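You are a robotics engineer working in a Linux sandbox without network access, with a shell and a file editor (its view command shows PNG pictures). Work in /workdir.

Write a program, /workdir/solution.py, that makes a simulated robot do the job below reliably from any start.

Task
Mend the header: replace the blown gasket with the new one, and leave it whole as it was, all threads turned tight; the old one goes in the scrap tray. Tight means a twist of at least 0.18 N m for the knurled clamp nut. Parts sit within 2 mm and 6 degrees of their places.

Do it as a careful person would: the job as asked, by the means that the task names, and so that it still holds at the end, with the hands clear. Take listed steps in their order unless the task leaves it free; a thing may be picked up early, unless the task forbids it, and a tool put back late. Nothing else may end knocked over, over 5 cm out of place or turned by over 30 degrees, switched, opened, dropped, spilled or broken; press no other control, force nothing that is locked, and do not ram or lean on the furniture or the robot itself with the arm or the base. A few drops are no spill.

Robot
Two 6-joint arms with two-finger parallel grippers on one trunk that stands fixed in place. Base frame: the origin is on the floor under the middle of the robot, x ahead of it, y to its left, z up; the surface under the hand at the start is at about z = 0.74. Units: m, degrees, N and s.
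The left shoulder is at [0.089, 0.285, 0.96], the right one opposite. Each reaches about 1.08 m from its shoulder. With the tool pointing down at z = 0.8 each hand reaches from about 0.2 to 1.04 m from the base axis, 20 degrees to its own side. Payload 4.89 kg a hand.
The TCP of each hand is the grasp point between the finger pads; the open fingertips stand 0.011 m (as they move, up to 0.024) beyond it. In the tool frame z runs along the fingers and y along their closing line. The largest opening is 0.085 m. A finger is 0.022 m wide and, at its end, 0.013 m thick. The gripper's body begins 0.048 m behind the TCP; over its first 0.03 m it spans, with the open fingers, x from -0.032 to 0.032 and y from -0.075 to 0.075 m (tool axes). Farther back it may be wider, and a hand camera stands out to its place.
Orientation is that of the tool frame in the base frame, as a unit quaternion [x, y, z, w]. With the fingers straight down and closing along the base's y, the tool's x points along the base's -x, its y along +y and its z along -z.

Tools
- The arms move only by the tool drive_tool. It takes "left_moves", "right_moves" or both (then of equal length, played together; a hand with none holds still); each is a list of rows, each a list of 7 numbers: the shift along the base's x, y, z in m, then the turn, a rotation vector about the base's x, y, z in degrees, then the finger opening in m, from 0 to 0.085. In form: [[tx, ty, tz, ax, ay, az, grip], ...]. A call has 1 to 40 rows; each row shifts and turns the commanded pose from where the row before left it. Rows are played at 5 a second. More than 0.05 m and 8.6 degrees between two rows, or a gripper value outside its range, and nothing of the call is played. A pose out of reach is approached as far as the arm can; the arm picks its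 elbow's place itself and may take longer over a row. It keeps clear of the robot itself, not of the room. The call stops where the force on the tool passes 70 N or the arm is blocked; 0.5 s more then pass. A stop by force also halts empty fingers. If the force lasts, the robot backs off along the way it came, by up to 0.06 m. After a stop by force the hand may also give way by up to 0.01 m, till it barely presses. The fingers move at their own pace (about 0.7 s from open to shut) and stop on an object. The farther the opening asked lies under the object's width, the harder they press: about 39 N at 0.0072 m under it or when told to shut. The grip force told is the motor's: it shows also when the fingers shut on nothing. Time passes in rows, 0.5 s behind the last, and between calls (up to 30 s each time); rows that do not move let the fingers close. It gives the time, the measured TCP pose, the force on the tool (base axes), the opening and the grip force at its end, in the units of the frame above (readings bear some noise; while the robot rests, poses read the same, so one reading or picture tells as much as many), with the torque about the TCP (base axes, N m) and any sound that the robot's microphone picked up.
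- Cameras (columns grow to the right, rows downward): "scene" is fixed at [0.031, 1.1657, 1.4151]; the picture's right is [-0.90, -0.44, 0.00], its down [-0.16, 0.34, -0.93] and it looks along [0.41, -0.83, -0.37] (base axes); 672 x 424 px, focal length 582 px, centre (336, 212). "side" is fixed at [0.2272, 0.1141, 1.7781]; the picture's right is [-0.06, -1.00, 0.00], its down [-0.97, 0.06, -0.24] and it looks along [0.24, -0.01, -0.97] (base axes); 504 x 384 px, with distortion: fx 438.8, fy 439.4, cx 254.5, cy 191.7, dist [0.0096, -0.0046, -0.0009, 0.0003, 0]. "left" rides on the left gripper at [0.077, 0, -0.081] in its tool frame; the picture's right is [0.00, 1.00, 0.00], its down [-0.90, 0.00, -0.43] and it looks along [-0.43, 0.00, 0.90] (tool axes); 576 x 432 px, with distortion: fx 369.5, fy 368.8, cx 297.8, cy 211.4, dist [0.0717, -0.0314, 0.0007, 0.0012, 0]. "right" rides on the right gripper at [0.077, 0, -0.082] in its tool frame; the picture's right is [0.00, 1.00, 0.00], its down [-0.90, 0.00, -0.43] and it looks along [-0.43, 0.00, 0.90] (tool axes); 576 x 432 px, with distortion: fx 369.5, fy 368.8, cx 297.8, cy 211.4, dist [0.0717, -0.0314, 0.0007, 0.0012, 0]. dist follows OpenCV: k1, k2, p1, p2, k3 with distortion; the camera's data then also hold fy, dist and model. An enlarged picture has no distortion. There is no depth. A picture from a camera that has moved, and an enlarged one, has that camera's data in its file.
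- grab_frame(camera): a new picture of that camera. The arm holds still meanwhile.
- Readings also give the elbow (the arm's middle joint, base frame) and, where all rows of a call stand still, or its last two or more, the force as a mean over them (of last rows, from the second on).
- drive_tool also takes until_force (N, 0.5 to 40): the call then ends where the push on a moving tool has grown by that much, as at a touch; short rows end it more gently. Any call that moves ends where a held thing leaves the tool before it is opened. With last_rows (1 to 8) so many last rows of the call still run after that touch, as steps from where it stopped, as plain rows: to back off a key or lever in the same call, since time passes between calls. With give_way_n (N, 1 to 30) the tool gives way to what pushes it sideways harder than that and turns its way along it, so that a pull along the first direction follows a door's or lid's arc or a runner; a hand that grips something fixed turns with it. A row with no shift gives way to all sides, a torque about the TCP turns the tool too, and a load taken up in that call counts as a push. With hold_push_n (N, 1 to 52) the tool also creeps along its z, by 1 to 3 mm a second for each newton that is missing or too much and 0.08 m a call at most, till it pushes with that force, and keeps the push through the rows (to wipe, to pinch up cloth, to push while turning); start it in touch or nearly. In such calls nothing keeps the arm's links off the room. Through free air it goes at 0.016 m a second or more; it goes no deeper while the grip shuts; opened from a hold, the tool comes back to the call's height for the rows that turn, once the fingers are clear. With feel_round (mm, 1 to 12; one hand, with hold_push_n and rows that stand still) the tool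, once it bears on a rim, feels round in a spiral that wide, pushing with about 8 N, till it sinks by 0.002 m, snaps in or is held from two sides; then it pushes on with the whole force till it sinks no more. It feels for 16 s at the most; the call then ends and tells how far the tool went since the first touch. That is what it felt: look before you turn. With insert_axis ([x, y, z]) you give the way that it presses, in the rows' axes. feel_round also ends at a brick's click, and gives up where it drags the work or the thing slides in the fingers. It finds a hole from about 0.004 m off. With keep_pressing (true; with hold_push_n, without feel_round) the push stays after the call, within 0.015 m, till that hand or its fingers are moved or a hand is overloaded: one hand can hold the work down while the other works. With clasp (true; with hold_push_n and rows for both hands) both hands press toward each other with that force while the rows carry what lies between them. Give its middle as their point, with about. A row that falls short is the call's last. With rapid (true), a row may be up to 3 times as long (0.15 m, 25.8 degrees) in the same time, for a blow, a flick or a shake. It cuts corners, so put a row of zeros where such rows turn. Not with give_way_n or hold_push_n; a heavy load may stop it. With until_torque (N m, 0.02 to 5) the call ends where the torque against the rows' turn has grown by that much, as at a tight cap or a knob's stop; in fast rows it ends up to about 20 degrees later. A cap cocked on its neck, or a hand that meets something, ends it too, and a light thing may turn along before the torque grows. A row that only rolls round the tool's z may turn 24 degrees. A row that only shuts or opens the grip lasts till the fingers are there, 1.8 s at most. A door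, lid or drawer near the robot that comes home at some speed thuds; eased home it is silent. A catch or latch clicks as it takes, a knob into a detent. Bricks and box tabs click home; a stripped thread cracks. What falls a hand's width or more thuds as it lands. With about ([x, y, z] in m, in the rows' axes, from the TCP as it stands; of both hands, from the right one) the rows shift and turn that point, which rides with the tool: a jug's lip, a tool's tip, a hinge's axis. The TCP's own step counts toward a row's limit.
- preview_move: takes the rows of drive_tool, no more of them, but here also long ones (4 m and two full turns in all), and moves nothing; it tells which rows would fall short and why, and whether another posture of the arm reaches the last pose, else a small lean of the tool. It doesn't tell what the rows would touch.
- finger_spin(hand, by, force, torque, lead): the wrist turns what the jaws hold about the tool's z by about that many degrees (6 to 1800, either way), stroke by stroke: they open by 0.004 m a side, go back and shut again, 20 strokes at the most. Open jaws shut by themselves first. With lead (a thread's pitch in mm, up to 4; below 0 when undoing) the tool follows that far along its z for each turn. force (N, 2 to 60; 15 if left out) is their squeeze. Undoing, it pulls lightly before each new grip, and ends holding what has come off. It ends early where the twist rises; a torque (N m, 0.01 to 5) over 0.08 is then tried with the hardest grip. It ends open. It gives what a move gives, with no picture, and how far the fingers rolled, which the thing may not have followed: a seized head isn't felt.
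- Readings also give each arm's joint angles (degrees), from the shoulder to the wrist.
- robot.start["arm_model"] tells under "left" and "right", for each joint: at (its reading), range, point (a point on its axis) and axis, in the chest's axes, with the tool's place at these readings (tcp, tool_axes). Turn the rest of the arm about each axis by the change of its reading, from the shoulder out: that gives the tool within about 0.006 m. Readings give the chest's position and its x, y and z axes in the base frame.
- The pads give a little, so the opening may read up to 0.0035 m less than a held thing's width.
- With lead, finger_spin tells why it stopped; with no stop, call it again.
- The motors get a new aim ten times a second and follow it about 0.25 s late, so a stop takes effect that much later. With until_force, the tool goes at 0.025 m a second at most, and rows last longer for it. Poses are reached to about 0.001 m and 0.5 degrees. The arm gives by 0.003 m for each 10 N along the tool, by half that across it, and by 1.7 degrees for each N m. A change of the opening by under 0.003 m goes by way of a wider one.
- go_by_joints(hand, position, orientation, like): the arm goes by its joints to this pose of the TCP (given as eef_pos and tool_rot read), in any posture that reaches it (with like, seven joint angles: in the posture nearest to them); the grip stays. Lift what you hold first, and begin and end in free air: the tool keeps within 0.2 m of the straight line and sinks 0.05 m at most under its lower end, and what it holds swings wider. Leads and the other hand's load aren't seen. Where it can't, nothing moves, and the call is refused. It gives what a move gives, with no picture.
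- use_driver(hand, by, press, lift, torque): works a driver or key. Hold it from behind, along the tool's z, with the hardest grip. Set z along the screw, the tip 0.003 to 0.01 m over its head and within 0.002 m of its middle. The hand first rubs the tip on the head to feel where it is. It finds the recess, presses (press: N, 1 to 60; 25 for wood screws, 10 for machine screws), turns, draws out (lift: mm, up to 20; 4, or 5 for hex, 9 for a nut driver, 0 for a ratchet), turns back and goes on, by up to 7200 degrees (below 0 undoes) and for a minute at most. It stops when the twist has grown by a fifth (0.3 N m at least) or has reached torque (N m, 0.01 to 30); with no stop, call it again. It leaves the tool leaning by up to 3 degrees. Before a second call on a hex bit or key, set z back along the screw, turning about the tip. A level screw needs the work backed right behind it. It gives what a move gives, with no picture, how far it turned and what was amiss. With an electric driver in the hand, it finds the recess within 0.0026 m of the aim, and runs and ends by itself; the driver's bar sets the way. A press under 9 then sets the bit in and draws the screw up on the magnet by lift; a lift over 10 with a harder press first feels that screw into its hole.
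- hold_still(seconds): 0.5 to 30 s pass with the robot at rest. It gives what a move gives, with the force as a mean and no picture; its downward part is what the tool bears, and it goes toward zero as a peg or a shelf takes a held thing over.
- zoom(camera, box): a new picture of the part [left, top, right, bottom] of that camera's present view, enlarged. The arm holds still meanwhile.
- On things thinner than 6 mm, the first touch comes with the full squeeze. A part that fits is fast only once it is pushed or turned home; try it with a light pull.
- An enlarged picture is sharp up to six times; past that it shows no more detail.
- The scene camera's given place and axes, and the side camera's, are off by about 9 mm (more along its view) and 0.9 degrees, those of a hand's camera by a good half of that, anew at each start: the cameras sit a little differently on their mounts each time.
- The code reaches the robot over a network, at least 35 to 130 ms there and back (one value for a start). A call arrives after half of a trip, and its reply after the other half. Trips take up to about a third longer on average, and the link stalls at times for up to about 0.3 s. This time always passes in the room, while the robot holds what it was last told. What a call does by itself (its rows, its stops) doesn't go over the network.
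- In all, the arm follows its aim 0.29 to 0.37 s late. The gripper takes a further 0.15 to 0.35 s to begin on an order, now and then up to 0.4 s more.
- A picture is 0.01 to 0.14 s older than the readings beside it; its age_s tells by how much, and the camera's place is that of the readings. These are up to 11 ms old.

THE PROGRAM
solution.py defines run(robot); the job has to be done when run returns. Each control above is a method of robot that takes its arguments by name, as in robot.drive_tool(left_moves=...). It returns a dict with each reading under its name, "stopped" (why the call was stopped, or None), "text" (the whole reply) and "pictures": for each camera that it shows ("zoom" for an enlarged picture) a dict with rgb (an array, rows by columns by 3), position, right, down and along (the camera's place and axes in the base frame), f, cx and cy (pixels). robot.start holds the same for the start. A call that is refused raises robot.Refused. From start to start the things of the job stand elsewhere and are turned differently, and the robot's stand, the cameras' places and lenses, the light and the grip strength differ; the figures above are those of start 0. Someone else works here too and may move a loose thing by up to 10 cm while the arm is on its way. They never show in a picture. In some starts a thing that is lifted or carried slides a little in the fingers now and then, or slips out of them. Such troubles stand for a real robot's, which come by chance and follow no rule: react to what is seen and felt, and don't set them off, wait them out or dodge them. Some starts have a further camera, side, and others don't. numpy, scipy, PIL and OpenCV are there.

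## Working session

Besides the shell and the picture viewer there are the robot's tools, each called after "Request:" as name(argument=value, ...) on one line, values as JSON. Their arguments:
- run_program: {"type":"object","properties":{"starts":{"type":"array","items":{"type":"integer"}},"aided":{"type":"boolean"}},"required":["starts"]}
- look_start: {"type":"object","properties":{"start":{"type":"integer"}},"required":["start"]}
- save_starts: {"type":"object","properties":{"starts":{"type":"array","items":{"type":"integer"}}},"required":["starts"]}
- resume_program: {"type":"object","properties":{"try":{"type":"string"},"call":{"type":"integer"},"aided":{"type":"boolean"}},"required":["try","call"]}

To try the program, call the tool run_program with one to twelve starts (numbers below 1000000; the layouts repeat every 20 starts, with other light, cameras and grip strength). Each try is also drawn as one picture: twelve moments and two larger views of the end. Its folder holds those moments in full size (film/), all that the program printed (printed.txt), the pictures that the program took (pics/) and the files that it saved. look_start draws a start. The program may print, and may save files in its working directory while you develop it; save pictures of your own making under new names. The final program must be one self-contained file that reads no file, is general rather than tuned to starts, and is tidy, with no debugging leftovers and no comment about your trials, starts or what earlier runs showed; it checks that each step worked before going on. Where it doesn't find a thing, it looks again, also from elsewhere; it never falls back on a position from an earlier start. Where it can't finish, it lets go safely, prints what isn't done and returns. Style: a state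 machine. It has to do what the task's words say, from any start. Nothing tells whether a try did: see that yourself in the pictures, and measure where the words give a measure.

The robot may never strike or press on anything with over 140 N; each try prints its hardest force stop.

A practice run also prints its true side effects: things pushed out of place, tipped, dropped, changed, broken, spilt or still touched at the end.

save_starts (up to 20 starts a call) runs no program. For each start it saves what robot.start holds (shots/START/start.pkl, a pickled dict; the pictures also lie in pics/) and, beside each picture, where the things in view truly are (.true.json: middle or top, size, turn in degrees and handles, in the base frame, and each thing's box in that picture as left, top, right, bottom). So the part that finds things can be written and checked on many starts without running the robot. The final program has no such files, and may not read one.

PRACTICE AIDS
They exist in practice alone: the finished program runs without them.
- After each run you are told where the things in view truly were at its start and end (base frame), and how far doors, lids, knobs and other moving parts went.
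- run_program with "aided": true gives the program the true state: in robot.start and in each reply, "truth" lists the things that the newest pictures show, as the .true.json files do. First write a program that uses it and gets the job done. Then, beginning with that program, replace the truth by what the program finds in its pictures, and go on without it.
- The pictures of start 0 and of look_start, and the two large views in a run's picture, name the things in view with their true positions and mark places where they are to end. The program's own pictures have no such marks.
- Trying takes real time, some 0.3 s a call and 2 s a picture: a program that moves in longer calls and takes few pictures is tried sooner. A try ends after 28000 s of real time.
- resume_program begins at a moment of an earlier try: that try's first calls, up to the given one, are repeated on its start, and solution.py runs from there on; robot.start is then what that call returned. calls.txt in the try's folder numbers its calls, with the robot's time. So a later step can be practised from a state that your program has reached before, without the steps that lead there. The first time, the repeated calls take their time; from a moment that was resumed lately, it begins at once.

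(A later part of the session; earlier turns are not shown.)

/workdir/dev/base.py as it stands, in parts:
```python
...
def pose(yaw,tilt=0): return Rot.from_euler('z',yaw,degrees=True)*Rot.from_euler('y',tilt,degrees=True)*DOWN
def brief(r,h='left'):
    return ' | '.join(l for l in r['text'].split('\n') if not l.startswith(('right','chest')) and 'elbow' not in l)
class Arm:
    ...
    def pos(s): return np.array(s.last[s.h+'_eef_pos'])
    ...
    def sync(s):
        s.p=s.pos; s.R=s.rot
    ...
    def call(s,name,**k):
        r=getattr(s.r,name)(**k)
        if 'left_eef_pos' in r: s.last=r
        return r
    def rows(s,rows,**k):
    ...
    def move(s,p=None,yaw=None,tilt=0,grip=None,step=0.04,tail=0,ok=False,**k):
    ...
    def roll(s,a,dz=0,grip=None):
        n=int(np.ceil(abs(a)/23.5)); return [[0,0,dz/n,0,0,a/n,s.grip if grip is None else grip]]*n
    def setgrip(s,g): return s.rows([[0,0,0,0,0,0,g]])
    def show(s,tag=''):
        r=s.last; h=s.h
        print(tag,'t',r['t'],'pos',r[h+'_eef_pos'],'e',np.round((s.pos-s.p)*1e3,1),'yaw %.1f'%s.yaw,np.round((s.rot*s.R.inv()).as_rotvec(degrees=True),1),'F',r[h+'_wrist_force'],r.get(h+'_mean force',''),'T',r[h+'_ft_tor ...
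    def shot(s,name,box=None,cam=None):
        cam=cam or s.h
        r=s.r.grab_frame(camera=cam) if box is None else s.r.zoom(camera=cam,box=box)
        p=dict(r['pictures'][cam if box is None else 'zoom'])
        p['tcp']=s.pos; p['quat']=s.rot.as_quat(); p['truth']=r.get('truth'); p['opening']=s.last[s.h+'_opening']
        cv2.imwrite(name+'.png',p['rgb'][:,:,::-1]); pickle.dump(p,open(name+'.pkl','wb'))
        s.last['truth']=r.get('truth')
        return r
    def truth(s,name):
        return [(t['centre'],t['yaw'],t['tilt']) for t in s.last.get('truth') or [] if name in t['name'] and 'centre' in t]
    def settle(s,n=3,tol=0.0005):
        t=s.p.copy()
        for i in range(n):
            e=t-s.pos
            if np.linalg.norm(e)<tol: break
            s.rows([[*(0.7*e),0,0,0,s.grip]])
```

View /workdir/pics/m.png

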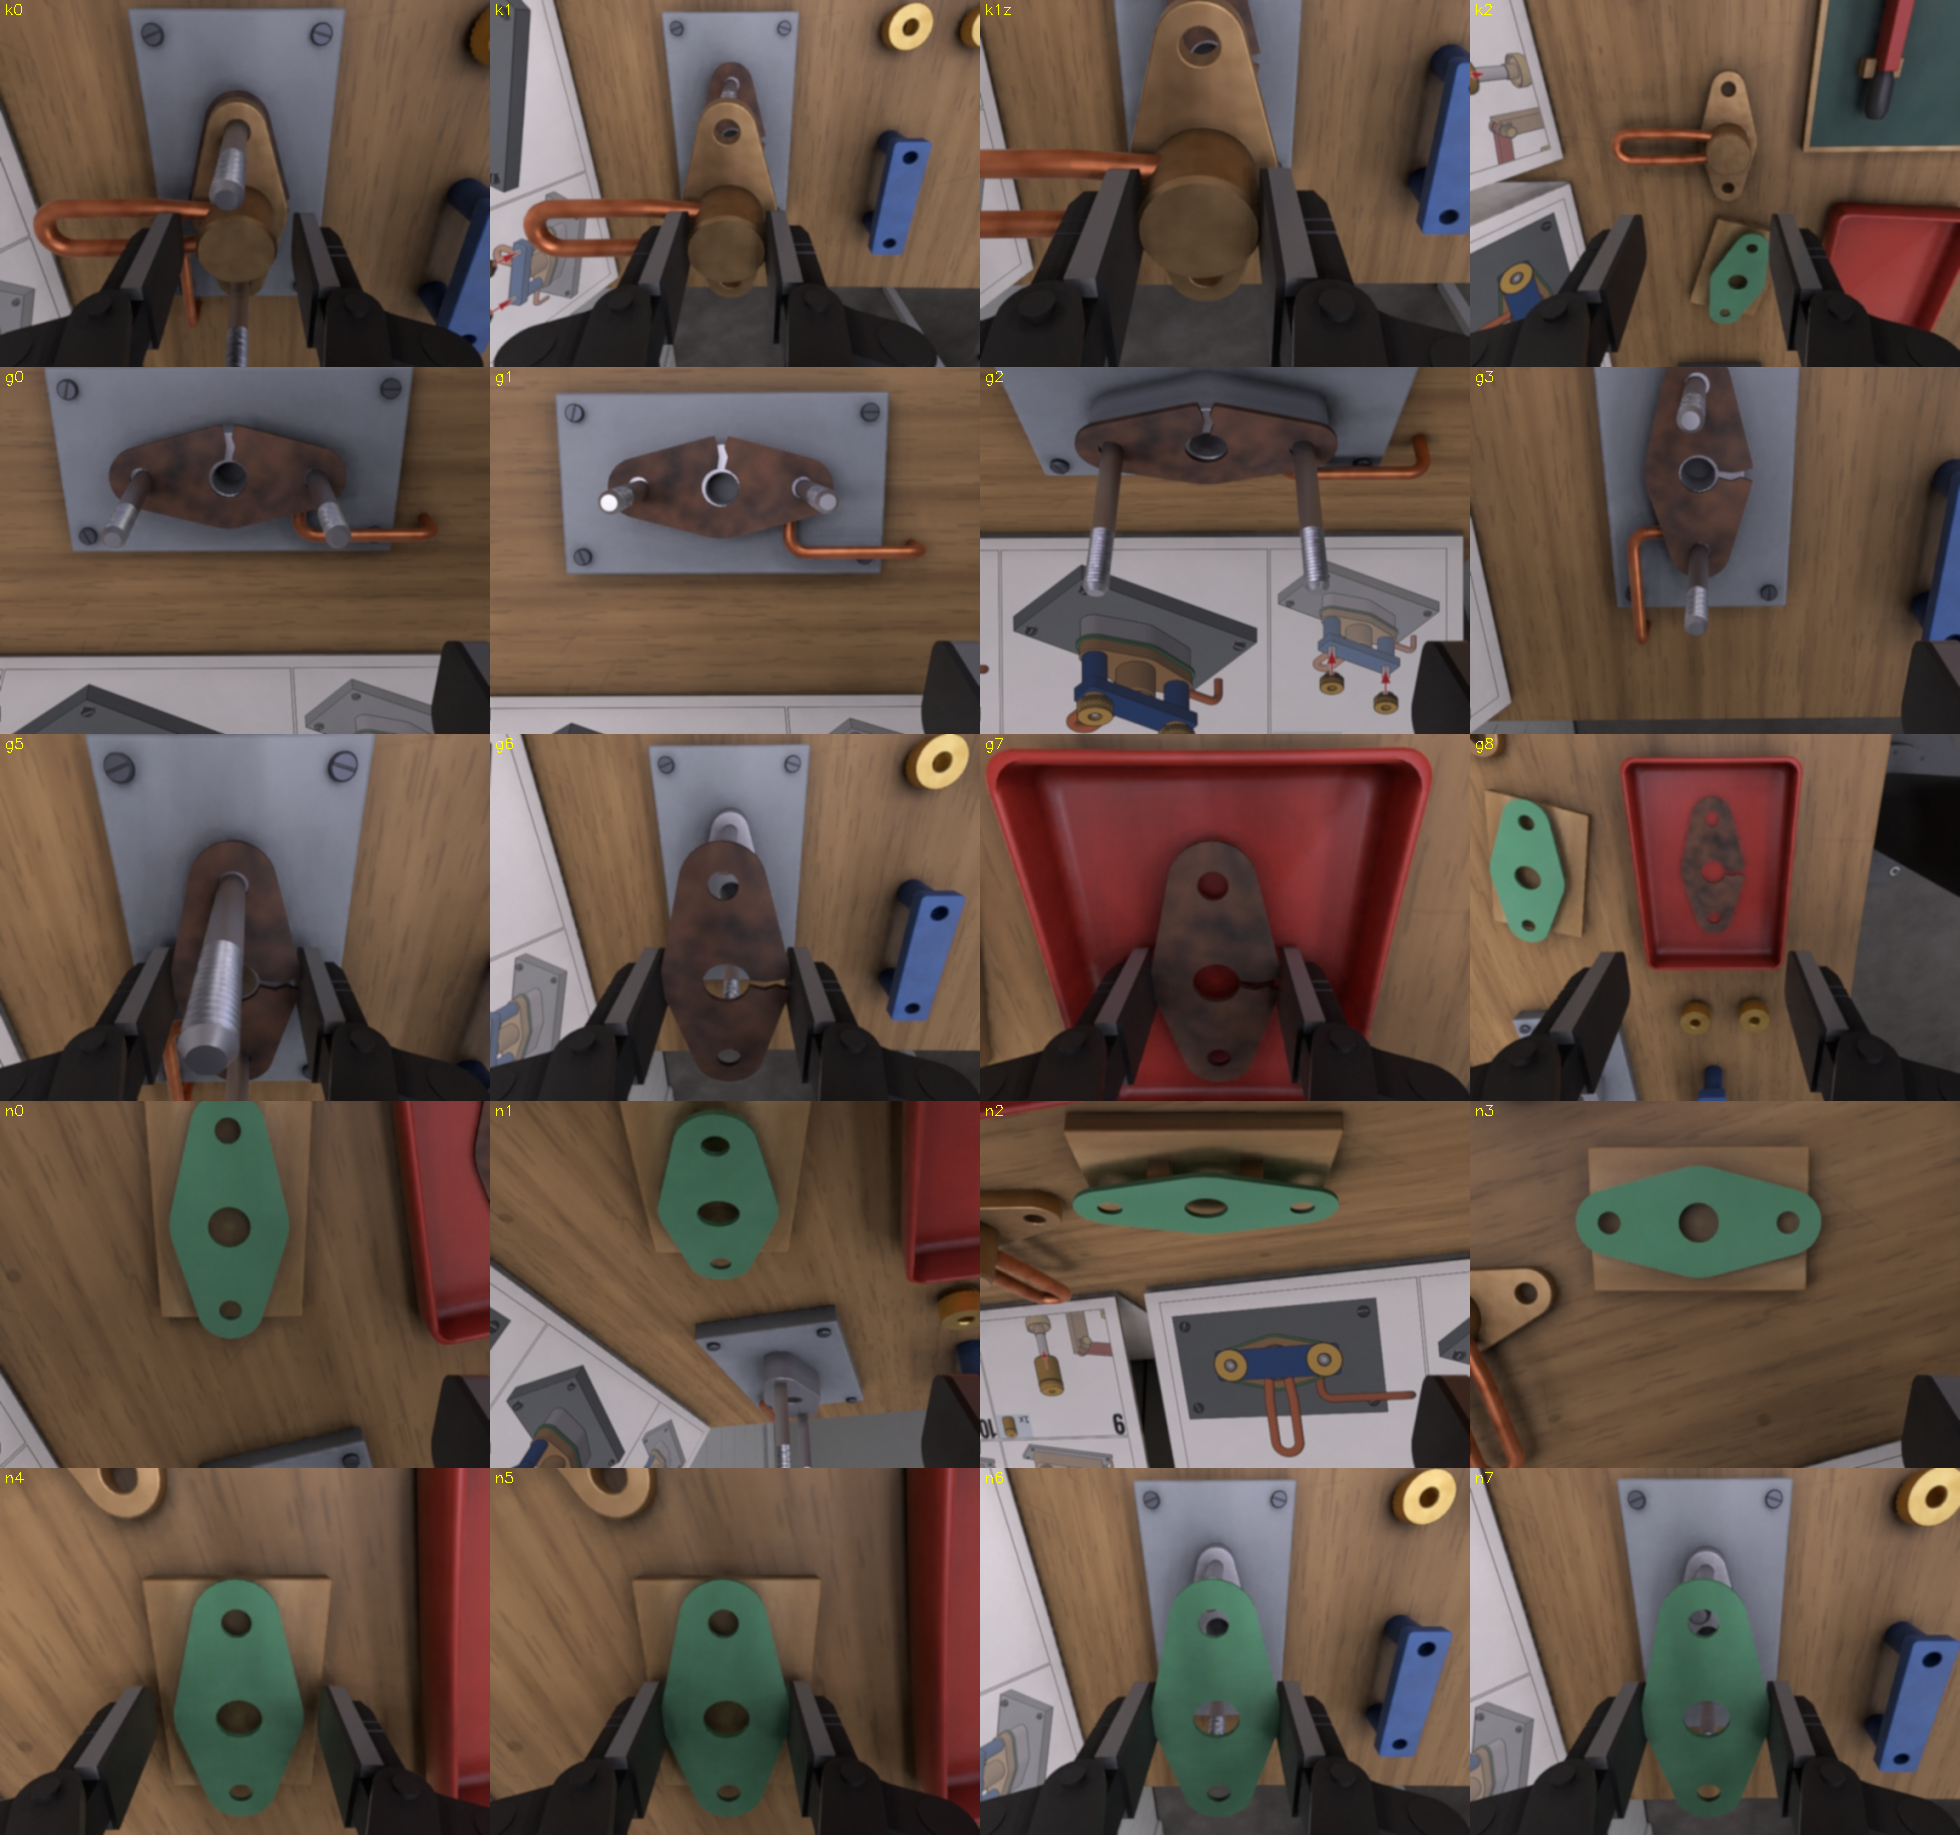

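```bash
cd /workdir; cat > dev/e7.py <<'EOF'
HX,HY=0.5267,0.1247
def down(b,z,f=4,step=0.001):
    n=int(np.ceil((b.p[2]-z)/step)); return b.rows([[0,0,(z-b.p[2])/n,0,0,0,b.grip]]*n,until_force=f)
def over(b,name,off,z):
    b.move([HX+off[0],HY+off[1],b.p[2]],90); b.move([HX+off[0],HY+off[1],z],step=0.01); b.settle(); b.show('over'); b.shot(name+'_over'); print(b.truth(name))
def nut(b,src,dst,probe):
    b.move([*src,0.88],0,grip=0.04); b.move([*src,0.775]); down(b,0.7675); b.settle(); b.setgrip(0.016); b.show('nut')
    off=b.pos[:2]-src; off[1]=0
    b.move([*src,0.875]); b.move([*dst,0.875]); b.rows(b.roll(130-b.yaw))
    off=Rot.from_euler('z',130,degrees=True).apply([*off,0])[:2]
    b.move([*(dst+off),0.861],step=0.01); b.settle(); b.show('over'); b.shot('nut_over'); print(b.truth('clamp nut'))
    down(b,0.843,4); b.show('on stud'); print(b.truth('clamp nut'))
    b.move(b.p-[0,0,0.0008]); b.show('pressed')
    for k in range(7):
        r=b.rows(b.roll(-300,-0.00104),until_torque=0.15); b.show(f'stroke {k}'); print(b.truth('clamp nut'))
        if r['stopped']: print(r['stopped']); return
        b.rows([[0,0,0,0,0,0,0.036]]+b.roll(300,0,0.036)+[[0,0,0,0,0,0,0.016]])
    if probe:
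        for k in range(60):
            r=b.rows([[0,0,-0.00125*4/360,0,0,-4,0.016]]); b.show('creep')
            if abs(r['left_ft_torque'][2])>0.3: break
        for k in range(3): b.call('hold_still',seconds=0.5); b.show('still')
        print(b.truth('clamp nut'))
        b.setgrip(0.04)
    else:
        for k in range(2):
            r=b.call('finger_spin',hand='left',by=400,lead=1.25,torque=0.3); print(brief(r)); b.sync(); b.grip=0.04; print(b.truth('clamp nut'))
            if r['stopped']: break
    b.move(b.p+[0,0,0.04]); b.rows(b.roll(-b.yaw))
def run(robot):
    b=Arm(robot,'left'); b.grip=0.036; b.p=np.array([HX,HY,0.85]); b.R=pose(90)
    b.move([HX,HY-0.0005,0.849]); b.settle(); b.show('over'); print(b.truth('new'))
    for z in (0.838,0.82,0.80,0.78):
        r=down(b,z,3,0.002); b.show('down'); print(b.truth('new')); b.shot('gd%d'%(z*1000))
        if r['stopped']: break
    b.setgrip(0.056); b.move([HX,HY,0.88],step=0.02,tail=2); b.shot('gasket_on'); print(b.truth('new'))
    c=np.array([0.52,-0.187])
    b.move([*c,0.88],90,grip=0.042); b.move([*c,0.795]); down(b,0.7865); b.settle(); b.setgrip(0.018); b.show('casting'); off=b.pos[:2]-c; off[0]=0
    b.move([*c,0.895]); over(b,'casting',off,0.881)
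    for z in (0.86,0.84,0.81):
        r=down(b,z,8,0.002); b.show('down'); print(b.truth('casting')); b.shot('cd%d'%(z*1000))
        if r['stopped']: break
    b.setgrip(0.04); b.move([HX,HY,0.88],step=0.02,tail=2); b.shot('casting_on'); print(b.truth('casting'))
    c=np.array([0.409,0.172])
    b.move([*c,0.88],90,grip=0.04); b.move([*c,0.795]); down(b,0.787); b.settle(); b.setgrip(0.014); b.show('yoke'); off=b.pos[:2]-c; off[0]=0
    b.move([*c,0.895]); over(b,'yoke',off,0.881)
    for z in (0.86,0.84,0.82):
        r=down(b,z,8,0.002); b.show('down'); print(b.truth('yoke')); b.shot('yd%d'%(z*1000))
        if r['stopped']: break
    b.setgrip(0.04); b.move([HX,HY,0.88],step=0.02,tail=2); b.shot('yoke_on'); print(b.truth('yoke'))
    nut(b,np.array([0.419,0.06]),np.array([HX,HY-0.035]),True)
    nut(b,np.array([0.37,0.06]),np.array([HX,HY+0.035]),False)
    b.move([0.48,HY,0.9],0,-25,tail=2,grip=0.085); b.shot('end',[130,85,466,337])
EOF
cat dev/base.py dev/e7.py > solution.py
```

```text
(no output)
```

Request:
resume_program(try="009_start0", call=66, aided=true)

```text
start 0: the program crashed; ended at 137 s after 1 calls; force stops 0; side effects: none; picture: runs/010_start0/film.png
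truly, at the start (base frame, m): new gasket middle [0.512, -0.073, 0.759], turned -107.0 degrees; header casting middle [0.556, 0.125, 0.788], turned -90.0 degrees; clamp yoke middle [0.527, 0.125, 0.798], turned -90.0 degrees; knurled clamp nut middle [0.527, 0.16, 0.823], turned -90.0 degrees; knurled clamp nut middle [0.527, 0.09, 0.823], turned -90.0 degrees; blown gasket middle [0.527, 0.125, 0.771], turned -90.0 degrees; scrap tray top [0.395, -0.066, 0.744], turned -93.0 degrees; whistle lever middle [0.433, -0.259, 0.764], turned -90.0 degrees; gasket rest middle [0.512, -0.073, 0.749], turned -107.0 degrees; valve spring middle [0.363, -0.21, 0.759], turned -90.0 degrees; steel ball middle [0.363, -0.26, 0.761], turned -90.0 degrees; scrap tray middle [0.395, -0.066, 0.751], turned -93.0 degrees; valve plunger middle [0.363, -0.315, 0.763], turned -90.0 degrees; acorn nut middle [0.439, -0.363, 0.763], turned -90.0 degrees; whistle leaflet middle [0.731, -0.385, 0.873], turned -90.0 degrees; wet header leaflet middle [0.731, 0.055, 0.873], turned -90.0 degrees
truly, at the end (base frame, m): new gasket middle [0.512, -0.073, 0.759], turned -107.0 degrees; header casting middle [0.556, 0.125, 0.788], turned -90.0 degrees; clamp yoke middle [0.527, 0.125, 0.798], turned -90.0 degrees; knurled clamp nut middle [0.527, 0.16, 0.824], turned -152.0 degrees; knurled clamp nut middle [0.419, 0.06, 0.748], turned 15.0 degrees; blown gasket middle [0.527, 0.125, 0.771], turned -90.0 degrees; scrap tray top [0.395, -0.066, 0.744], turned -93.0 degrees; wet header leaflet middle [0.731, 0.055, 0.873], turned -90.0 degrees; gasket rest middle [0.512, -0.073, 0.749], turned -107.0 degrees; scrap tray middle [0.395, -0.066, 0.751], turned -93.0 degrees; whistle bell middle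 [0.433, -0.485, 0.773], turned -90.0 degrees; spacer sleeve middle [0.433, -0.42, 0.771], turned -90.0 degrees; valve bonnet middle [0.363, -0.435, 0.768], turned -90.0 degrees; acorn nut middle [0.439, -0.363, 0.763], turned -90.0 degrees; copper washer middle [0.363, -0.5, 0.759], turned -90.0 degrees; pivot pin middle [0.36, -0.37, 0.761], turned -90.0 degrees
Traceback (most recent call last):
  File "solution.py", line 104, in run
    b.move([HX,HY-0.0005,0.849]); b.settle(); b.show('over'); print(b.truth('new'))
    ~~~~~~^^^^^^^^^^^^^^^^^^^^^^
  File "solution.py", line 48, in move
    r=s.rows(rows,**k)
  File "solution.py", line 38, in rows
    if np.linalg.norm(s.p-s.pos)>0.005 and 'hold_push_n' not in k: raise RuntimeError('short '+r['text'])
                                                                   ^^^^^^^^^^^^^^^^^^^^^^^^^^^^^^^^^^^^^^
RuntimeError: short t: 137.4
left_eef_pos: [0.5261, 0.1586, 0.8423]
left_tool_rot: [0.996, 0.085, -0.001, 0.003]
left_wrist_force: [-0.4, 0.7, 0.2]
left_ft_torque: [0.04, -0.02, 0.01]
left_opening: 0.0365
left_grasp_force: 0.0
left_joint angles: [14.6, 19.2, 0.0, 115.8, 135.0, 89.7, -155.7]
left_elbow: [0.1942, 0.3782, 1.3598]
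right_eef_pos: [0.4516, -0.4486, 1.0812]
right_tool_rot: [0.0, 1.0, 0.0, 0.0]
right_wrist_force: [-0.1, 0.6, -0.6]
right_ft_torque: [0.04, 0.01, -0.02]
right_opening: 0.0852
right_grasp_force: 0.1
right_joint angles: [-24.1, -16.4, 0.0, 112.9, 96.5, 90.0, -24.1]
right_elbow: [-0.0472, -0.363, 1.3679]
left joints allow a turn about the tool's z of: [20.0, -330.0]
chest position: [0.0, -0.0, 0.9602]
chest axes: [[1.0, 0.0, 0.0], [0.0, 1.0, 0.0], [0.0, 0.0, 1.0]]
```

```bash
cd /workdir; cat runs/010*/printed.txt | cut -c1-420; head -3 runs/010*/calls.txt;  tail -3 runs/009*/calls.txt
```

```text
Traceback (most recent call last):
  File "solution.py", line 104, in run
    b.move([HX,HY-0.0005,0.849]); b.settle(); b.show('over'); print(b.truth('new'))
    ~~~~~~^^^^^^^^^^^^^^^^^^^^^^
  File "solution.py", line 48, in move
    r=s.rows(rows,**k)
  File "solution.py", line 38, in rows
    if np.linalg.norm(s.p-s.pos)>0.005 and 'hold_push_n' not in k: raise RuntimeError('short '+r['text'])
                                                                   ^^^^^^^^^^^^^^^^^^^^^^^^^^^^^^^^^^^^^^
RuntimeError: short t: 137.4
left_eef_pos: [0.5261, 0.1586, 0.8423]
left_tool_rot: [0.996, 0.085, -0.001, 0.003]
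left_wrist_force: [-0.4, 0.7, 0.2]
left_ft_torque: [0.04, -0.02, 0.01]
left_opening: 0.0365
left_grasp_force: 0.0
left_joint angles: [14.6, 19.2, 0.0, 115.8, 135.0, 89.7, -155.7]
left_elbow: [0.1942, 0.3782, 1.3598]
right_eef_pos: [0.4516, -0.4486, 1.0812]
right_tool_rot: [0.0, 1.0, 0.0, 0.0]
right_wrist_force: [-0.1, 0.6, -0.6]
right_ft_torque: [0.04, 0.01, -0.02]
right_opening: 0.0852
right_grasp_force: 0.1
right_joint angles: [-24.1, -16.4, 0.0, 112.9, 96.5, 90.0, -24.1]
right_elbow: [-0.0472, -0.363, 1.3679]
left joints allow a turn about the tool's z of: [20.0, -330.0]
chest position: [0.0, -0.0, 0.9602]
chest axes: [[1.0, 0.0, 0.0], [0.0, 1.0, 0.0], [0.0, 0.0, 1.0]]
1 2.3 s drive_tool
2 4.6 s drive_tool
3 6.1 s drive_tool
189 352.7 s grab_frame
190 354.1 s drive_tool
191 354.2 s grab_frame
```

```bash
cd /workdir && ls && ls dev runs && cat dev/base.py && cat dev/e7.py
```

```text
dev
pics
runs
shots
solution.py
start0
dev:
ba.py
base.py
cam.py
e1.py
e2.py
e3.py
e4.py
e5.py
e6.py
e7.py
mont.py
o1.py
o2.py

runs:
002_start0
003_start0
004_start0
005_start0
006_start0
006_start7
007_start0
008_start0
009_start0
010_start0
import numpy as np, cv2, pickle
from scipy.spatial.transform import Rotation as Rot
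np.set_printoptions(suppress=True,linewidth=200)
DOWN = Rot.from_quat([0,1,0,0])
def pose(yaw,tilt=0): return Rot.from_euler('z',yaw,degrees=True)*Rot.from_euler('y',tilt,degrees=True)*DOWN
def brief(r,h='left'):
    return ' | '.join(l for l in r['text'].split('\n') if not l.startswith(('right','chest')) and 'elbow' not in l)
class Arm:
    def __init__(s, robot,h):
        s.r=robot; s.last=robot.start; s.h=h
        s.grip=min(0.085,robot.start[h+'_opening']); s.sync()
    @property
    def pos(s): return np.array(s.last[s.h+'_eef_pos'])
    @property
    def rot(s): return Rot.from_quat(s.last[s.h+'_tool_rot'])
    def sync(s):
        s.p=s.pos; s.R=s.rot
    @property
    def yaw(s):
        j=s.last[s.h+'_joint angles']; g=(j[6]-j[0])*(1 if s.h=='left' else -1)
        y=(s.R*DOWN.inv()).as_euler('ZYX',degrees=True)[0]
        return y+360*round((g-y)/360)
    def call(s,name,**k):
        r=getattr(s.r,name)(**k)
        if 'left_eef_pos' in r: s.last=r
        return r
    def rows(s,rows,**k):
        rows=np.array(rows,float); s.grip=rows[-1][6]
        for i in range(0,len(rows),40):
            r=s.call('drive_tool',**{s.h+'_moves':rows[i:i+40].tolist()},**k)
            p0=s.p.copy(); R0=s.R
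            for q in rows[i:i+40]: s.p=s.p+q[:3]; s.R=Rot.from_rotvec(q[3:6],degrees=True)*s.R
            if r['stopped']:
                d=s.p-p0
                if "row's line" in r['stopped'] and np.linalg.norm(d)>1e-5 and not rows[:,3:6].round(1).any(): s.p=p0+d*np.dot(s.pos-p0,d)/np.dot(d,d)
                else: s.sync()
                break
            if np.linalg.norm(s.p-s.pos)>0.005 and 'hold_push_n' not in k: raise RuntimeError('short '+r['text'])
        return r
    def move(s,p=None,yaw=None,tilt=0,grip=None,step=0.04,tail=0,ok=False,**k):
        d=np.zeros(3) if p is None else np.array(p)-s.p
        y0=s.yaw; y1=y0 if yaw is None else yaw
        if grip is not None: s.grip=grip
        L=(pose(y0).inv()*s.R).as_rotvec(); L1=(pose(y1).inv()*pose(y1,tilt)).as_rotvec()
        n=int(max(1,np.ceil(np.linalg.norm(d)/step),np.ceil((abs(y1-y0)+np.degrees(np.linalg.norm(L1-L)))/8)))
        Rs=[pose(y0+(y1-y0)*i/n)*Rot.from_rotvec(L+(L1-L)*i/n) for i in range(n+1)]
        rows=[[*(d/n),*(Rs[i+1]*Rs[i].inv()).as_rotvec(degrees=True),s.grip] for i in range(n)]+[[0,0,0,0,0,0,s.grip]]*tail
        r=s.rows(rows,**k)
        if r['stopped'] and not ok: raise RuntimeError(r['stopped'])
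        return r
    def roll(s,a,dz=0,grip=None):
        n=int(np.ceil(abs(a)/23.5)); return [[0,0,dz/n,0,0,a/n,s.grip if grip is None else grip]]*n
    def setgrip(s,g): return s.rows([[0,0,0,0,0,0,g]])
    def show(s,tag=''):
        r=s.last; h=s.h
        print(tag,'t',r['t'],'pos',r[h+'_eef_pos'],'e',np.round((s.pos-s.p)*1e3,1),'yaw %.1f'%s.yaw,np.round((s.rot*s.R.inv()).as_rotvec(degrees=True),1),'F',r[h+'_wrist_force'],r.get(h+'_mean force',''),'T',r[h+'_ft_torque'],'open',r[h+'_opening'],'gf',r[h+'_grasp_force'],(r['stopped'] or '')[:70],r.get('sound',''))
    def shot(s,name,box=None,cam=None):
        cam=cam or s.h
        r=s.r.grab_frame(camera=cam) if box is None else s.r.zoom(camera=cam,box=box)
        p=dict(r['pictures'][cam if box is None else 'zoom'])
        p['tcp']=s.pos; p['quat']=s.rot.as_quat(); p['truth']=r.get('truth'); p['opening']=s.last[s.h+'_opening']
        cv2.imwrite(name+'.png',p['rgb'][:,:,::-1]); pickle.dump(p,open(name+'.pkl','wb'))
        s.last['truth']=r.get('truth')
        return r
    def truth(s,name):
        return [(t['centre'],t['yaw'],t['tilt']) for t in s.last.get('truth') or [] if name in t['name'] and 'centre' in t]
    def settle(s,n=3,tol=0.0005):
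        t=s.p.copy()
        for i in range(n):
            e=t-s.pos
            if np.linalg.norm(e)<tol: break
            s.rows([[*(0.7*e),0,0,0,s.grip]])
HX,HY=0.5267,0.1247
def down(b,z,f=4,step=0.001):
    n=int(np.ceil((b.p[2]-z)/step)); return b.rows([[0,0,(z-b.p[2])/n,0,0,0,b.grip]]*n,until_force=f)
def over(b,name,off,z):
    b.move([HX+off[0],HY+off[1],b.p[2]],90); b.move([HX+off[0],HY+off[1],z],step=0.01); b.settle(); b.show('over'); b.shot(name+'_over'); print(b.truth(name))
def nut(b,src,dst,probe):
    b.move([*src,0.88],0,grip=0.04); b.move([*src,0.775]); down(b,0.7675); b.settle(); b.setgrip(0.016); b.show('nut')
    off=b.pos[:2]-src; off[1]=0
    b.move([*src,0.875]); b.move([*dst,0.875]); b.rows(b.roll(130-b.yaw))
    off=Rot.from_euler('z',130,degrees=True).apply([*off,0])[:2]
    b.move([*(dst+off),0.861],step=0.01); b.settle(); b.show('over'); b.shot('nut_over'); print(b.truth('clamp nut'))
    down(b,0.843,4); b.show('on stud'); print(b.truth('clamp nut'))
    b.move(b.p-[0,0,0.0008]); b.show('pressed')
    for k in range(7):
        r=b.rows(b.roll(-300,-0.00104),until_torque=0.15); b.show(f'stroke {k}'); print(b.truth('clamp nut'))
        if r['stopped']: print(r['stopped']); return
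        b.rows([[0,0,0,0,0,0,0.036]]+b.roll(300,0,0.036)+[[0,0,0,0,0,0,0.016]])
    if probe:
        for k in range(60):
            r=b.rows([[0,0,-0.00125*4/360,0,0,-4,0.016]]); b.show('creep')
            if abs(r['left_ft_torque'][2])>0.3: break
        for k in range(3): b.call('hold_still',seconds=0.5); b.show('still')
        print(b.truth('clamp nut'))
        b.setgrip(0.04)
    else:
        for k in range(2):
            r=b.call('finger_spin',hand='left',by=400,lead=1.25,torque=0.3); print(brief(r)); b.sync(); b.grip=0.04; print(b.truth('clamp nut'))
            if r['stopped']: break
    b.move(b.p+[0,0,0.04]); b.rows(b.roll(-b.yaw))
def run(robot):
    b=Arm(robot,'left'); b.grip=0.036; b.p=np.array([HX,HY,0.85]); b.R=pose(90)
    b.move([HX,HY-0.0005,0.849]); b.settle(); b.show('over'); print(b.truth('new'))
    for z in (0.838,0.82,0.80,0.78):
        r=down(b,z,3,0.002); b.show('down'); print(b.truth('new')); b.shot('gd%d'%(z*1000))
        if r['stopped']: break
    b.setgrip(0.056); b.move([HX,HY,0.88],step=0.02,tail=2); b.shot('gasket_on'); print(b.truth('new'))
    c=np.array([0.52,-0.187])
    b.move([*c,0.88],90,grip=0.042); b.move([*c,0.795]); down(b,0.7865); b.settle(); b.setgrip(0.018); b.show('casting'); off=b.pos[:2]-c; off[0]=0
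    b.move([*c,0.895]); over(b,'casting',off,0.881)
    for z in (0.86,0.84,0.81):
        r=down(b,z,8,0.002); b.show('down'); print(b.truth('casting')); b.shot('cd%d'%(z*1000))
        if r['stopped']: break
    b.setgrip(0.04); b.move([HX,HY,0.88],step=0.02,tail=2); b.shot('casting_on'); print(b.truth('casting'))
    c=np.array([0.409,0.172])
    b.move([*c,0.88],90,grip=0.04); b.move([*c,0.795]); down(b,0.787); b.settle(); b.setgrip(0.014); b.show('yoke'); off=b.pos[:2]-c; off[0]=0
    b.move([*c,0.895]); over(b,'yoke',off,0.881)
    for z in (0.86,0.84,0.82):
        r=down(b,z,8,0.002); b.show('down'); print(b.truth('yoke')); b.shot('yd%d'%(z*1000))
        if r['stopped']: break
    b.setgrip(0.04); b.move([HX,HY,0.88],step=0.02,tail=2); b.shot('yoke_on'); print(b.truth('yoke'))
    nut(b,np.array([0.419,0.06]),np.array([HX,HY-0.035]),True)
    nut(b,np.array([0.37,0.06]),np.array([HX,HY+0.035]),False)
    b.move([0.48,HY,0.9],0,-25,tail=2,grip=0.085); b.shot('end',[130,85,466,337])
```

```bash
cd /workdir && cat dev/e4.py && cat dev/e6.py && cat dev/cam.py && cat dev/ba.py && cat dev/o1.py && cat dev/mont.py
```

```text
def undo(b,xy,slow):
    b.move([*xy,0.89],grip=0.036)
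    b.rows(b.roll(-170-b.yaw))
    b.move([*xy,0.8417],tail=1); b.show('at nut')
    b.setgrip(0.016); b.show('shut')
    assert b.last['left_grasp_force']>10
    done=0
    if slow:
        for i in range(8):
            b.rows([[0,0,0,0,0,1.0,0.016]]); b.show('creep')
        done=8
    z=0.8417
    for k in range(10):
        a=300-done; done=0
        dz=1.25e-3*a/360
        r=b.rows(b.roll(a,dz)); b.show(f'stroke {k}'); print(b.truth('clamp nut'))
        assert not r['stopped']
        z+=dz
        if k>=6:
            r=b.rows([[0,0,0.001,0,0,0,0.016]]*4,until_force=5); b.show('pull'); print(b.truth('clamp nut'))
            if not r['stopped']: break
            b.move([*xy,z])
        b.rows([[0,0,0,0,0,0,0.036]]+b.roll(-300,0,0.036)+[[0,0,0,0,0,0,0.016]]); b.show('back')
    b.move(b.p+[0,0,0.025],until_force=10); b.show('up')
def put(b,xy,z,yaw,opening):
    b.move([*xy,b.p[2]],yaw); b.move([*xy,z+0.006]); b.show('above')
    r=b.rows([[0,0,-0.001,0,0,0,b.grip]]*12,until_force=4); b.show('touch')
    b.setgrip(opening); b.move([*xy,0.89],tail=2); b.show('left')
def run(robot):
    o=Arm(robot,'right'); o.move([0.45,-0.45,1.08])
    b=Arm(robot,'left')
    b.move([0.5,0.2,1.05]); b.move([0.5,0.125,0.95])
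    k=0; H=np.array([0.527,0.125,0.80])
    for yaw,tilt,d in [(0,0,0.10),(0,0,0.17),(0,-25,0.10),(45,0,0.10),(90,0,0.12),(0,15,0.12),(-45,0,0.10),(-90,0,0.12)]:
        b.move(H-pose(yaw,tilt).apply([0,0,d]),yaw,tilt,tail=2); b.shot(f'v{k:02d}'); k+=1
    undo(b,(0.5267,0.0897),True)
    b.rows(b.roll(-b.yaw)); b.move(tail=2); b.shot('nut_held'); b.shot('nut_heldz',[198,240,398,390])
    put(b,(0.42,0.06),0.767,0,0.04)
    b.shot('one_nut'); 
    undo(b,(0.5267,0.1597),False)
    b.rows(b.roll(-b.yaw))
    put(b,(0.37,0.06),0.767,0,0.04)
    b.shot('nuts'); print(b.truth('clamp nut'))
    b.move([0.527,0.125,0.89],90,grip=0.04,tail=2); b.shot('yoke0'); b.shot('yoke0z',[100,80,476,362])
    b.move([0.5267,0.1247,0.8305],tail=2); b.show('at yoke'); b.shot('yoke1')
    b.setgrip(0.014); b.show('shut')
    for i in range(6):
        r=b.rows([[0,0,0.002,0,0,0,0.014]]*5,until_force=10); b.show('lift'); print(b.truth('yoke'),b.truth('casting'))
        assert not r['stopped']
    b.move(tail=2); b.shot('yoke2'); b.shot('yoke2z',[130,180,466,432])
    put(b,(0.41,0.17),0.7895,90,0.045)
    b.shot('yoke3'); print(b.truth('yoke'))
    k=0; H=np.array([0.535,0.125,0.80])
    for yaw,tilt,d in [(90,0,0.11),(90,-40,0.11),(0,0,0.11),(0,15,0.12),(0,-35,0.10),(-90,-40,0.11),(-90,0,0.11)]:
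        b.move(H-pose(yaw,tilt).apply([0,0,d]),yaw,tilt,tail=2,grip=0.085)
        b.shot(f'c{k}',[130,85,466,337]); k+=1
HX,HY=0.5267,0.1247
def down(b,z,f=4,step=0.001):
    n=int(np.ceil((b.p[2]-z)/step)); return b.rows([[0,0,(z-b.p[2])/n,0,0,0,b.grip]]*n,until_force=f)
def up(b,dz,name):
    for i in range(int(dz/0.02+.5)):
        r=b.rows([[0,0,0.004,0,0,0,b.grip]]*5,until_force=12); b.show('lift'); print(b.truth(name),b.truth('gasket'))
        assert not r['stopped']
def run(robot):
    b=Arm(robot,'left')
    b.move([HX,HY,0.90],90,grip=0.040); b.move([HX,HY,0.83]); down(b,0.812,3); b.show('touch loop')
    b.move(b.p+[0,0,0.0015]); b.show('at boss'); b.shot('k0')
    b.setgrip(0.018); b.show('shut')
    assert b.last['left_grasp_force']>10
    up(b,0.08,'casting'); b.move(tail=2); b.show('held'); b.shot('k1'); b.shot('k1z',[110,120,486,402])
    b.move([0.52,-0.19,b.p[2]]); b.move([0.52,-0.19,0.795]); down(b,0.78); b.show('put'); print(b.truth('casting'))
    b.setgrip(0.045); b.move([0.53,-0.19,0.88],tail=2); b.shot('k2'); print(b.truth('casting'))
    k=0; H=np.array([HX,HY,0.79])
    for yaw,tilt,d in [(0,0,0.11),(0,15,0.12),(0,-35,0.10),(90,0,0.11)]:
        b.move(H-pose(yaw,tilt).apply([0,0,d])+[0,0,0.01],yaw,tilt,tail=2,grip=0.085)
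        b.shot(f'g{k}',[130,85,466,337]); k+=1
    b.move([HX,HY,0.89],90,grip=0.058); b.move([HX,HY,0.795]); down(b,0.7845); b.show('at old'); b.shot('g4')
    b.setgrip(0.036); b.show('shut'); b.shot('g5'); print(b.truth('gasket'))
    assert b.last['left_grasp_force']>10
    up(b,0.08,'gasket'); b.move(tail=2); b.show('held'); b.shot('g6')
    b.move([0.395,-0.066,b.p[2]],87); b.move([0.395,-0.066,0.775]); down(b,0.76); b.show('tray'); b.shot('g7'); print(b.truth('gasket'))
    b.setgrip(0.056); b.show('open'); b.move([0.395,-0.066,0.88],tail=2); b.shot('g8'); print(b.truth('gasket'))
    k=0; H=np.array([0.512,-0.073,0.76])
    for yaw,tilt,d in [(73,0,0.11),(73,-35,0.11),(-17,-45,0.11),(-17,15,0.12)]:
        b.move(H-pose(yaw,tilt).apply([0,0,d])+[0,0,0.01],yaw,tilt,tail=2,grip=0.085)
        b.shot(f'n{k}',[130,85,466,337]); k+=1
    b.move([0.512,-0.073,0.86],73,grip=0.058); b.move([0.512,-0.073,0.785]); down(b,0.7735); b.show('at new'); b.shot('n4')
    b.setgrip(0.036); b.show('shut'); b.shot('n5'); print(b.truth('gasket'))
    assert b.last['left_grasp_force']>10
    up(b,0.02,'gasket'); b.move(b.p+[0,0,0.07]); b.move([HX,HY,b.p[2]],90,tail=2); b.show('held'); b.shot('n6'); print(b.truth('gasket'))
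    b.move([HX,HY,0.85],90,tail=2); b.show('over'); b.shot('n7'); print(b.truth('gasket'))
import numpy as np, cv2, pickle
from scipy.spatial.transform import Rotation as Rot
from scipy.optimize import least_squares
class View:
    def __init__(s,p,err=np.zeros(6)):
        s.p=p; s.rgb=p['rgb']
        A=np.array([p['right'],p['down'],p['along']],float).T
        u,_,vt=np.linalg.svd(A); s.R0=u@vt; s.c0=np.array(p['position'],float)
        s.K=np.array([[p['f'],0,p['cx']-.5],[0,p.get('fy',p['f']),p['cy']-.5],[0,0,1.]])
        s.dist=np.array(p.get('dist',np.zeros(5)),float)
        s.set(err)
    def set(s,err):
        s.c=s.c0+s.R0@err[:3]; s.R=s.R0@Rot.from_rotvec(err[3:]).as_matrix(); return s
    def project(s,P):
        q=(np.asarray(P)-s.c)@s.R; x=q[...,0]/q[...,2]; y=q[...,1]/q[...,2]
        k1,k2,p1,p2,k3=s.dist; r2=x*x+y*y; g=1+r2*(k1+r2*(k2+r2*k3))
        xd=x*g+2*p1*x*y+p2*(r2+2*x*x); yd=y*g+p1*(r2+2*y*y)+2*p2*x*y
        return np.stack([s.K[0,0]*xd+s.K[0,2],s.K[1,1]*yd+s.K[1,2]],-1)
    def norm(s,uv):
        n=cv2.undistortPoints(np.asarray(uv,float).reshape(-1,1,2),s.K,s.dist).reshape(-1,2)
        return np.c_[n,np.ones(len(n))]
    def rays(s,uv): return s.norm(uv)@s.R.T
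    def hit(s,uv,z):
        d=s.rays(uv); return s.c+d*((z-s.c[2])/d[:,2])[:,None]
    def ortho(s,c,z,half,res,yaw=0):
        # picture up = +x, picture left = +y
        n=int(2*half[0]/res); m=int(2*half[1]/res)
        X,Y=np.meshgrid(half[0]-(np.arange(n)+.5)*res,half[1]-(np.arange(m)+.5)*res,indexing='ij')
        P=np.stack([X+c[0],Y+c[1],np.full_like(X,z)],-1); uv=s.project(P).astype(np.float32)
        return cv2.remap(s.rgb,uv[...,0],uv[...,1],cv2.INTER_CUBIC)
def load(f,err=np.zeros(6)): return View(pickle.load(open(f,'rb')),err)
import sys,time; sys.path.insert(0,'/workdir/dev')
from cam import *
def feats(v):
    g=cv2.cvtColor(v.rgb,cv2.COLOR_RGB2GRAY)
    k,d=cv2.SIFT_create(1500,contrastThreshold=0.008,enable_precise_upscale=True).detectAndCompute(g,None)
    return v.norm([q.pt for q in k]),d
def resid(err,views,pairs):
    for v in views: v.set(err)
    out=[]
    for i,j,a,b in pairs:
        da=a@views[i].R.T; db=b@views[j].R.T; t=views[j].c-views[i].c
        e=np.einsum('ij,ij->i',np.cross(da,db),np.broadcast_to(t,da.shape))
        la=np.cross(db,t)@views[i].R; lb=np.cross(t,da)@views[j].R
        out.append(e/np.sqrt((la[:,:2]**2).sum(1)+(lb[:,:2]**2).sum(1)))
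    return np.concatenate(out)*370
def calib(views):
    F=[feats(v) for v in views]; pairs=[]
    for i in range(len(views)):
        for j in range(i):
            if np.linalg.norm(views[i].c0-views[j].c0)<0.01: continue
            m=[a for a,b in cv2.BFMatcher().knnMatch(F[i][1],F[j][1],k=2) if a.distance<0.7*b.distance]
            if len(m)>8: pairs.append((i,j,F[i][0][[a.queryIdx for a in m]],F[j][0][[a.trainIdx for a in m]]))
    err=np.zeros(6)
    for sc in (8,3,1,0.4):
        r=least_squares(resid,err,args=(views,pairs),loss='cauchy',f_scale=sc,x_scale=[.001]*3+[.003]*3); err=r.x
    res=resid(err,views,pairs)
    cov=np.linalg.inv(r.jac.T@r.jac)*0.3**2
    print(len(res),(abs(res)<1).sum(),'mad',np.median(abs(res)).round(3),'err mm',(err[:3]*1e3).round(2),'deg',np.degrees(err[3:]).round(3),'sd',(np.sqrt(np.diag(cov))*1e3).round(2))
    return err
if __name__=='__main__':
    D='/workdir/runs/003_start0/'
    for names in ([f'v{i:02d}' for i in range(12)],[f'z{i:02d}' for i in range(12)],[f'{a}{i:02d}' for i in range(12) for a in 'vz'],[f'v{i:02d}' for i in (0,1,3,6,8)],[f'v{i:02d}' for i in (0,1,2,5,9)]):
        t=time.time(); err=calib([load(D+n+'.pkl') for n in names]); print(time.time()-t, list(err))
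import sys; sys.path.insert(0,'/workdir/dev')
from cam import *
E0=np.array([-0.0001,-0.00279,-0.00106,-0.00511,0.00592,0.00113])
def grid(im,half,res,step=0.01):
    im=im.copy()
    for a in np.arange(-0.2,0.2,step):
        r=int(round((half[0]-a)/res-.5)); c=int(round((half[1]-a)/res-.5))
        col=np.array((255,255,0) if abs(a)<1e-6 else (255,255,255))
        if 0<=r<im.shape[0]: im[r]=im[r]*0.7+0.3*col
        if 0<=c<im.shape[1]: im[:,c]=im[:,c]*0.7+0.3*col
    return im
def sheet(D,items,c,half,res,cols,out,err=E0):
    ims=[]
    for n,z in items:
        im=grid(load(D+n+'.pkl',err).ortho(c,z,half,res),half,res); cv2.putText(im,f'{n} z={z}',(4,16),0,0.5,(0,255,0),1); ims.append(im)
    while len(ims)%cols: ims.append(ims[0]*0)
    cv2.imwrite(out,np.vstack([np.hstack(ims[j:j+cols]) for j in range(0,len(ims),cols)])[:,:,::-1])
if __name__=='__main__':
    D='/workdir/runs/003_start0/'
    sheet(D,[('z00',.831),('z09',.831),('z03',.831),('z06',.831),('v00',.748),('v09',.748),('v03',.748),('v06',.748)],(0.527,0.125),(0.05,0.08),0.0002,2,'/workdir/pics/o.png')
import sys,cv2,numpy as np
def mont(files,cols,out,scale=1.0):
    ims=[]
    for f in files:
        im=cv2.imread(f); 
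        if ims and im.shape!=shape: im=cv2.resize(im,shape[1::-1])
        shape=im.shape
        if scale!=1: im=cv2.resize(im,None,fx=scale,fy=scale,interpolation=cv2.INTER_AREA)
        cv2.putText(im,f.split('/')[-1][:-4],(4,14),0,0.5,(0,255,255),1); ims.append(im)
    while len(ims)%cols: ims.append(ims[0]*0)
    cv2.imwrite(out,np.vstack([np.hstack(ims[j:j+cols]) for j in range(0,len(ims),cols)]))
if __name__=='__main__':
    mont([sys.argv[1]+'/'+n+'.png' for n in sys.argv[4:]],int(sys.argv[2]),'/workdir/pics/m.png',float(sys.argv[3]))
```

```bash
cd /workdir && cat dev/base.py dev/e7.py > solution.py && tail -3 runs/009_start0/calls.txt | cut -c1-200
```

```text
189 352.7 s grab_frame
190 354.1 s drive_tool
191 354.2 s grab_frame
```

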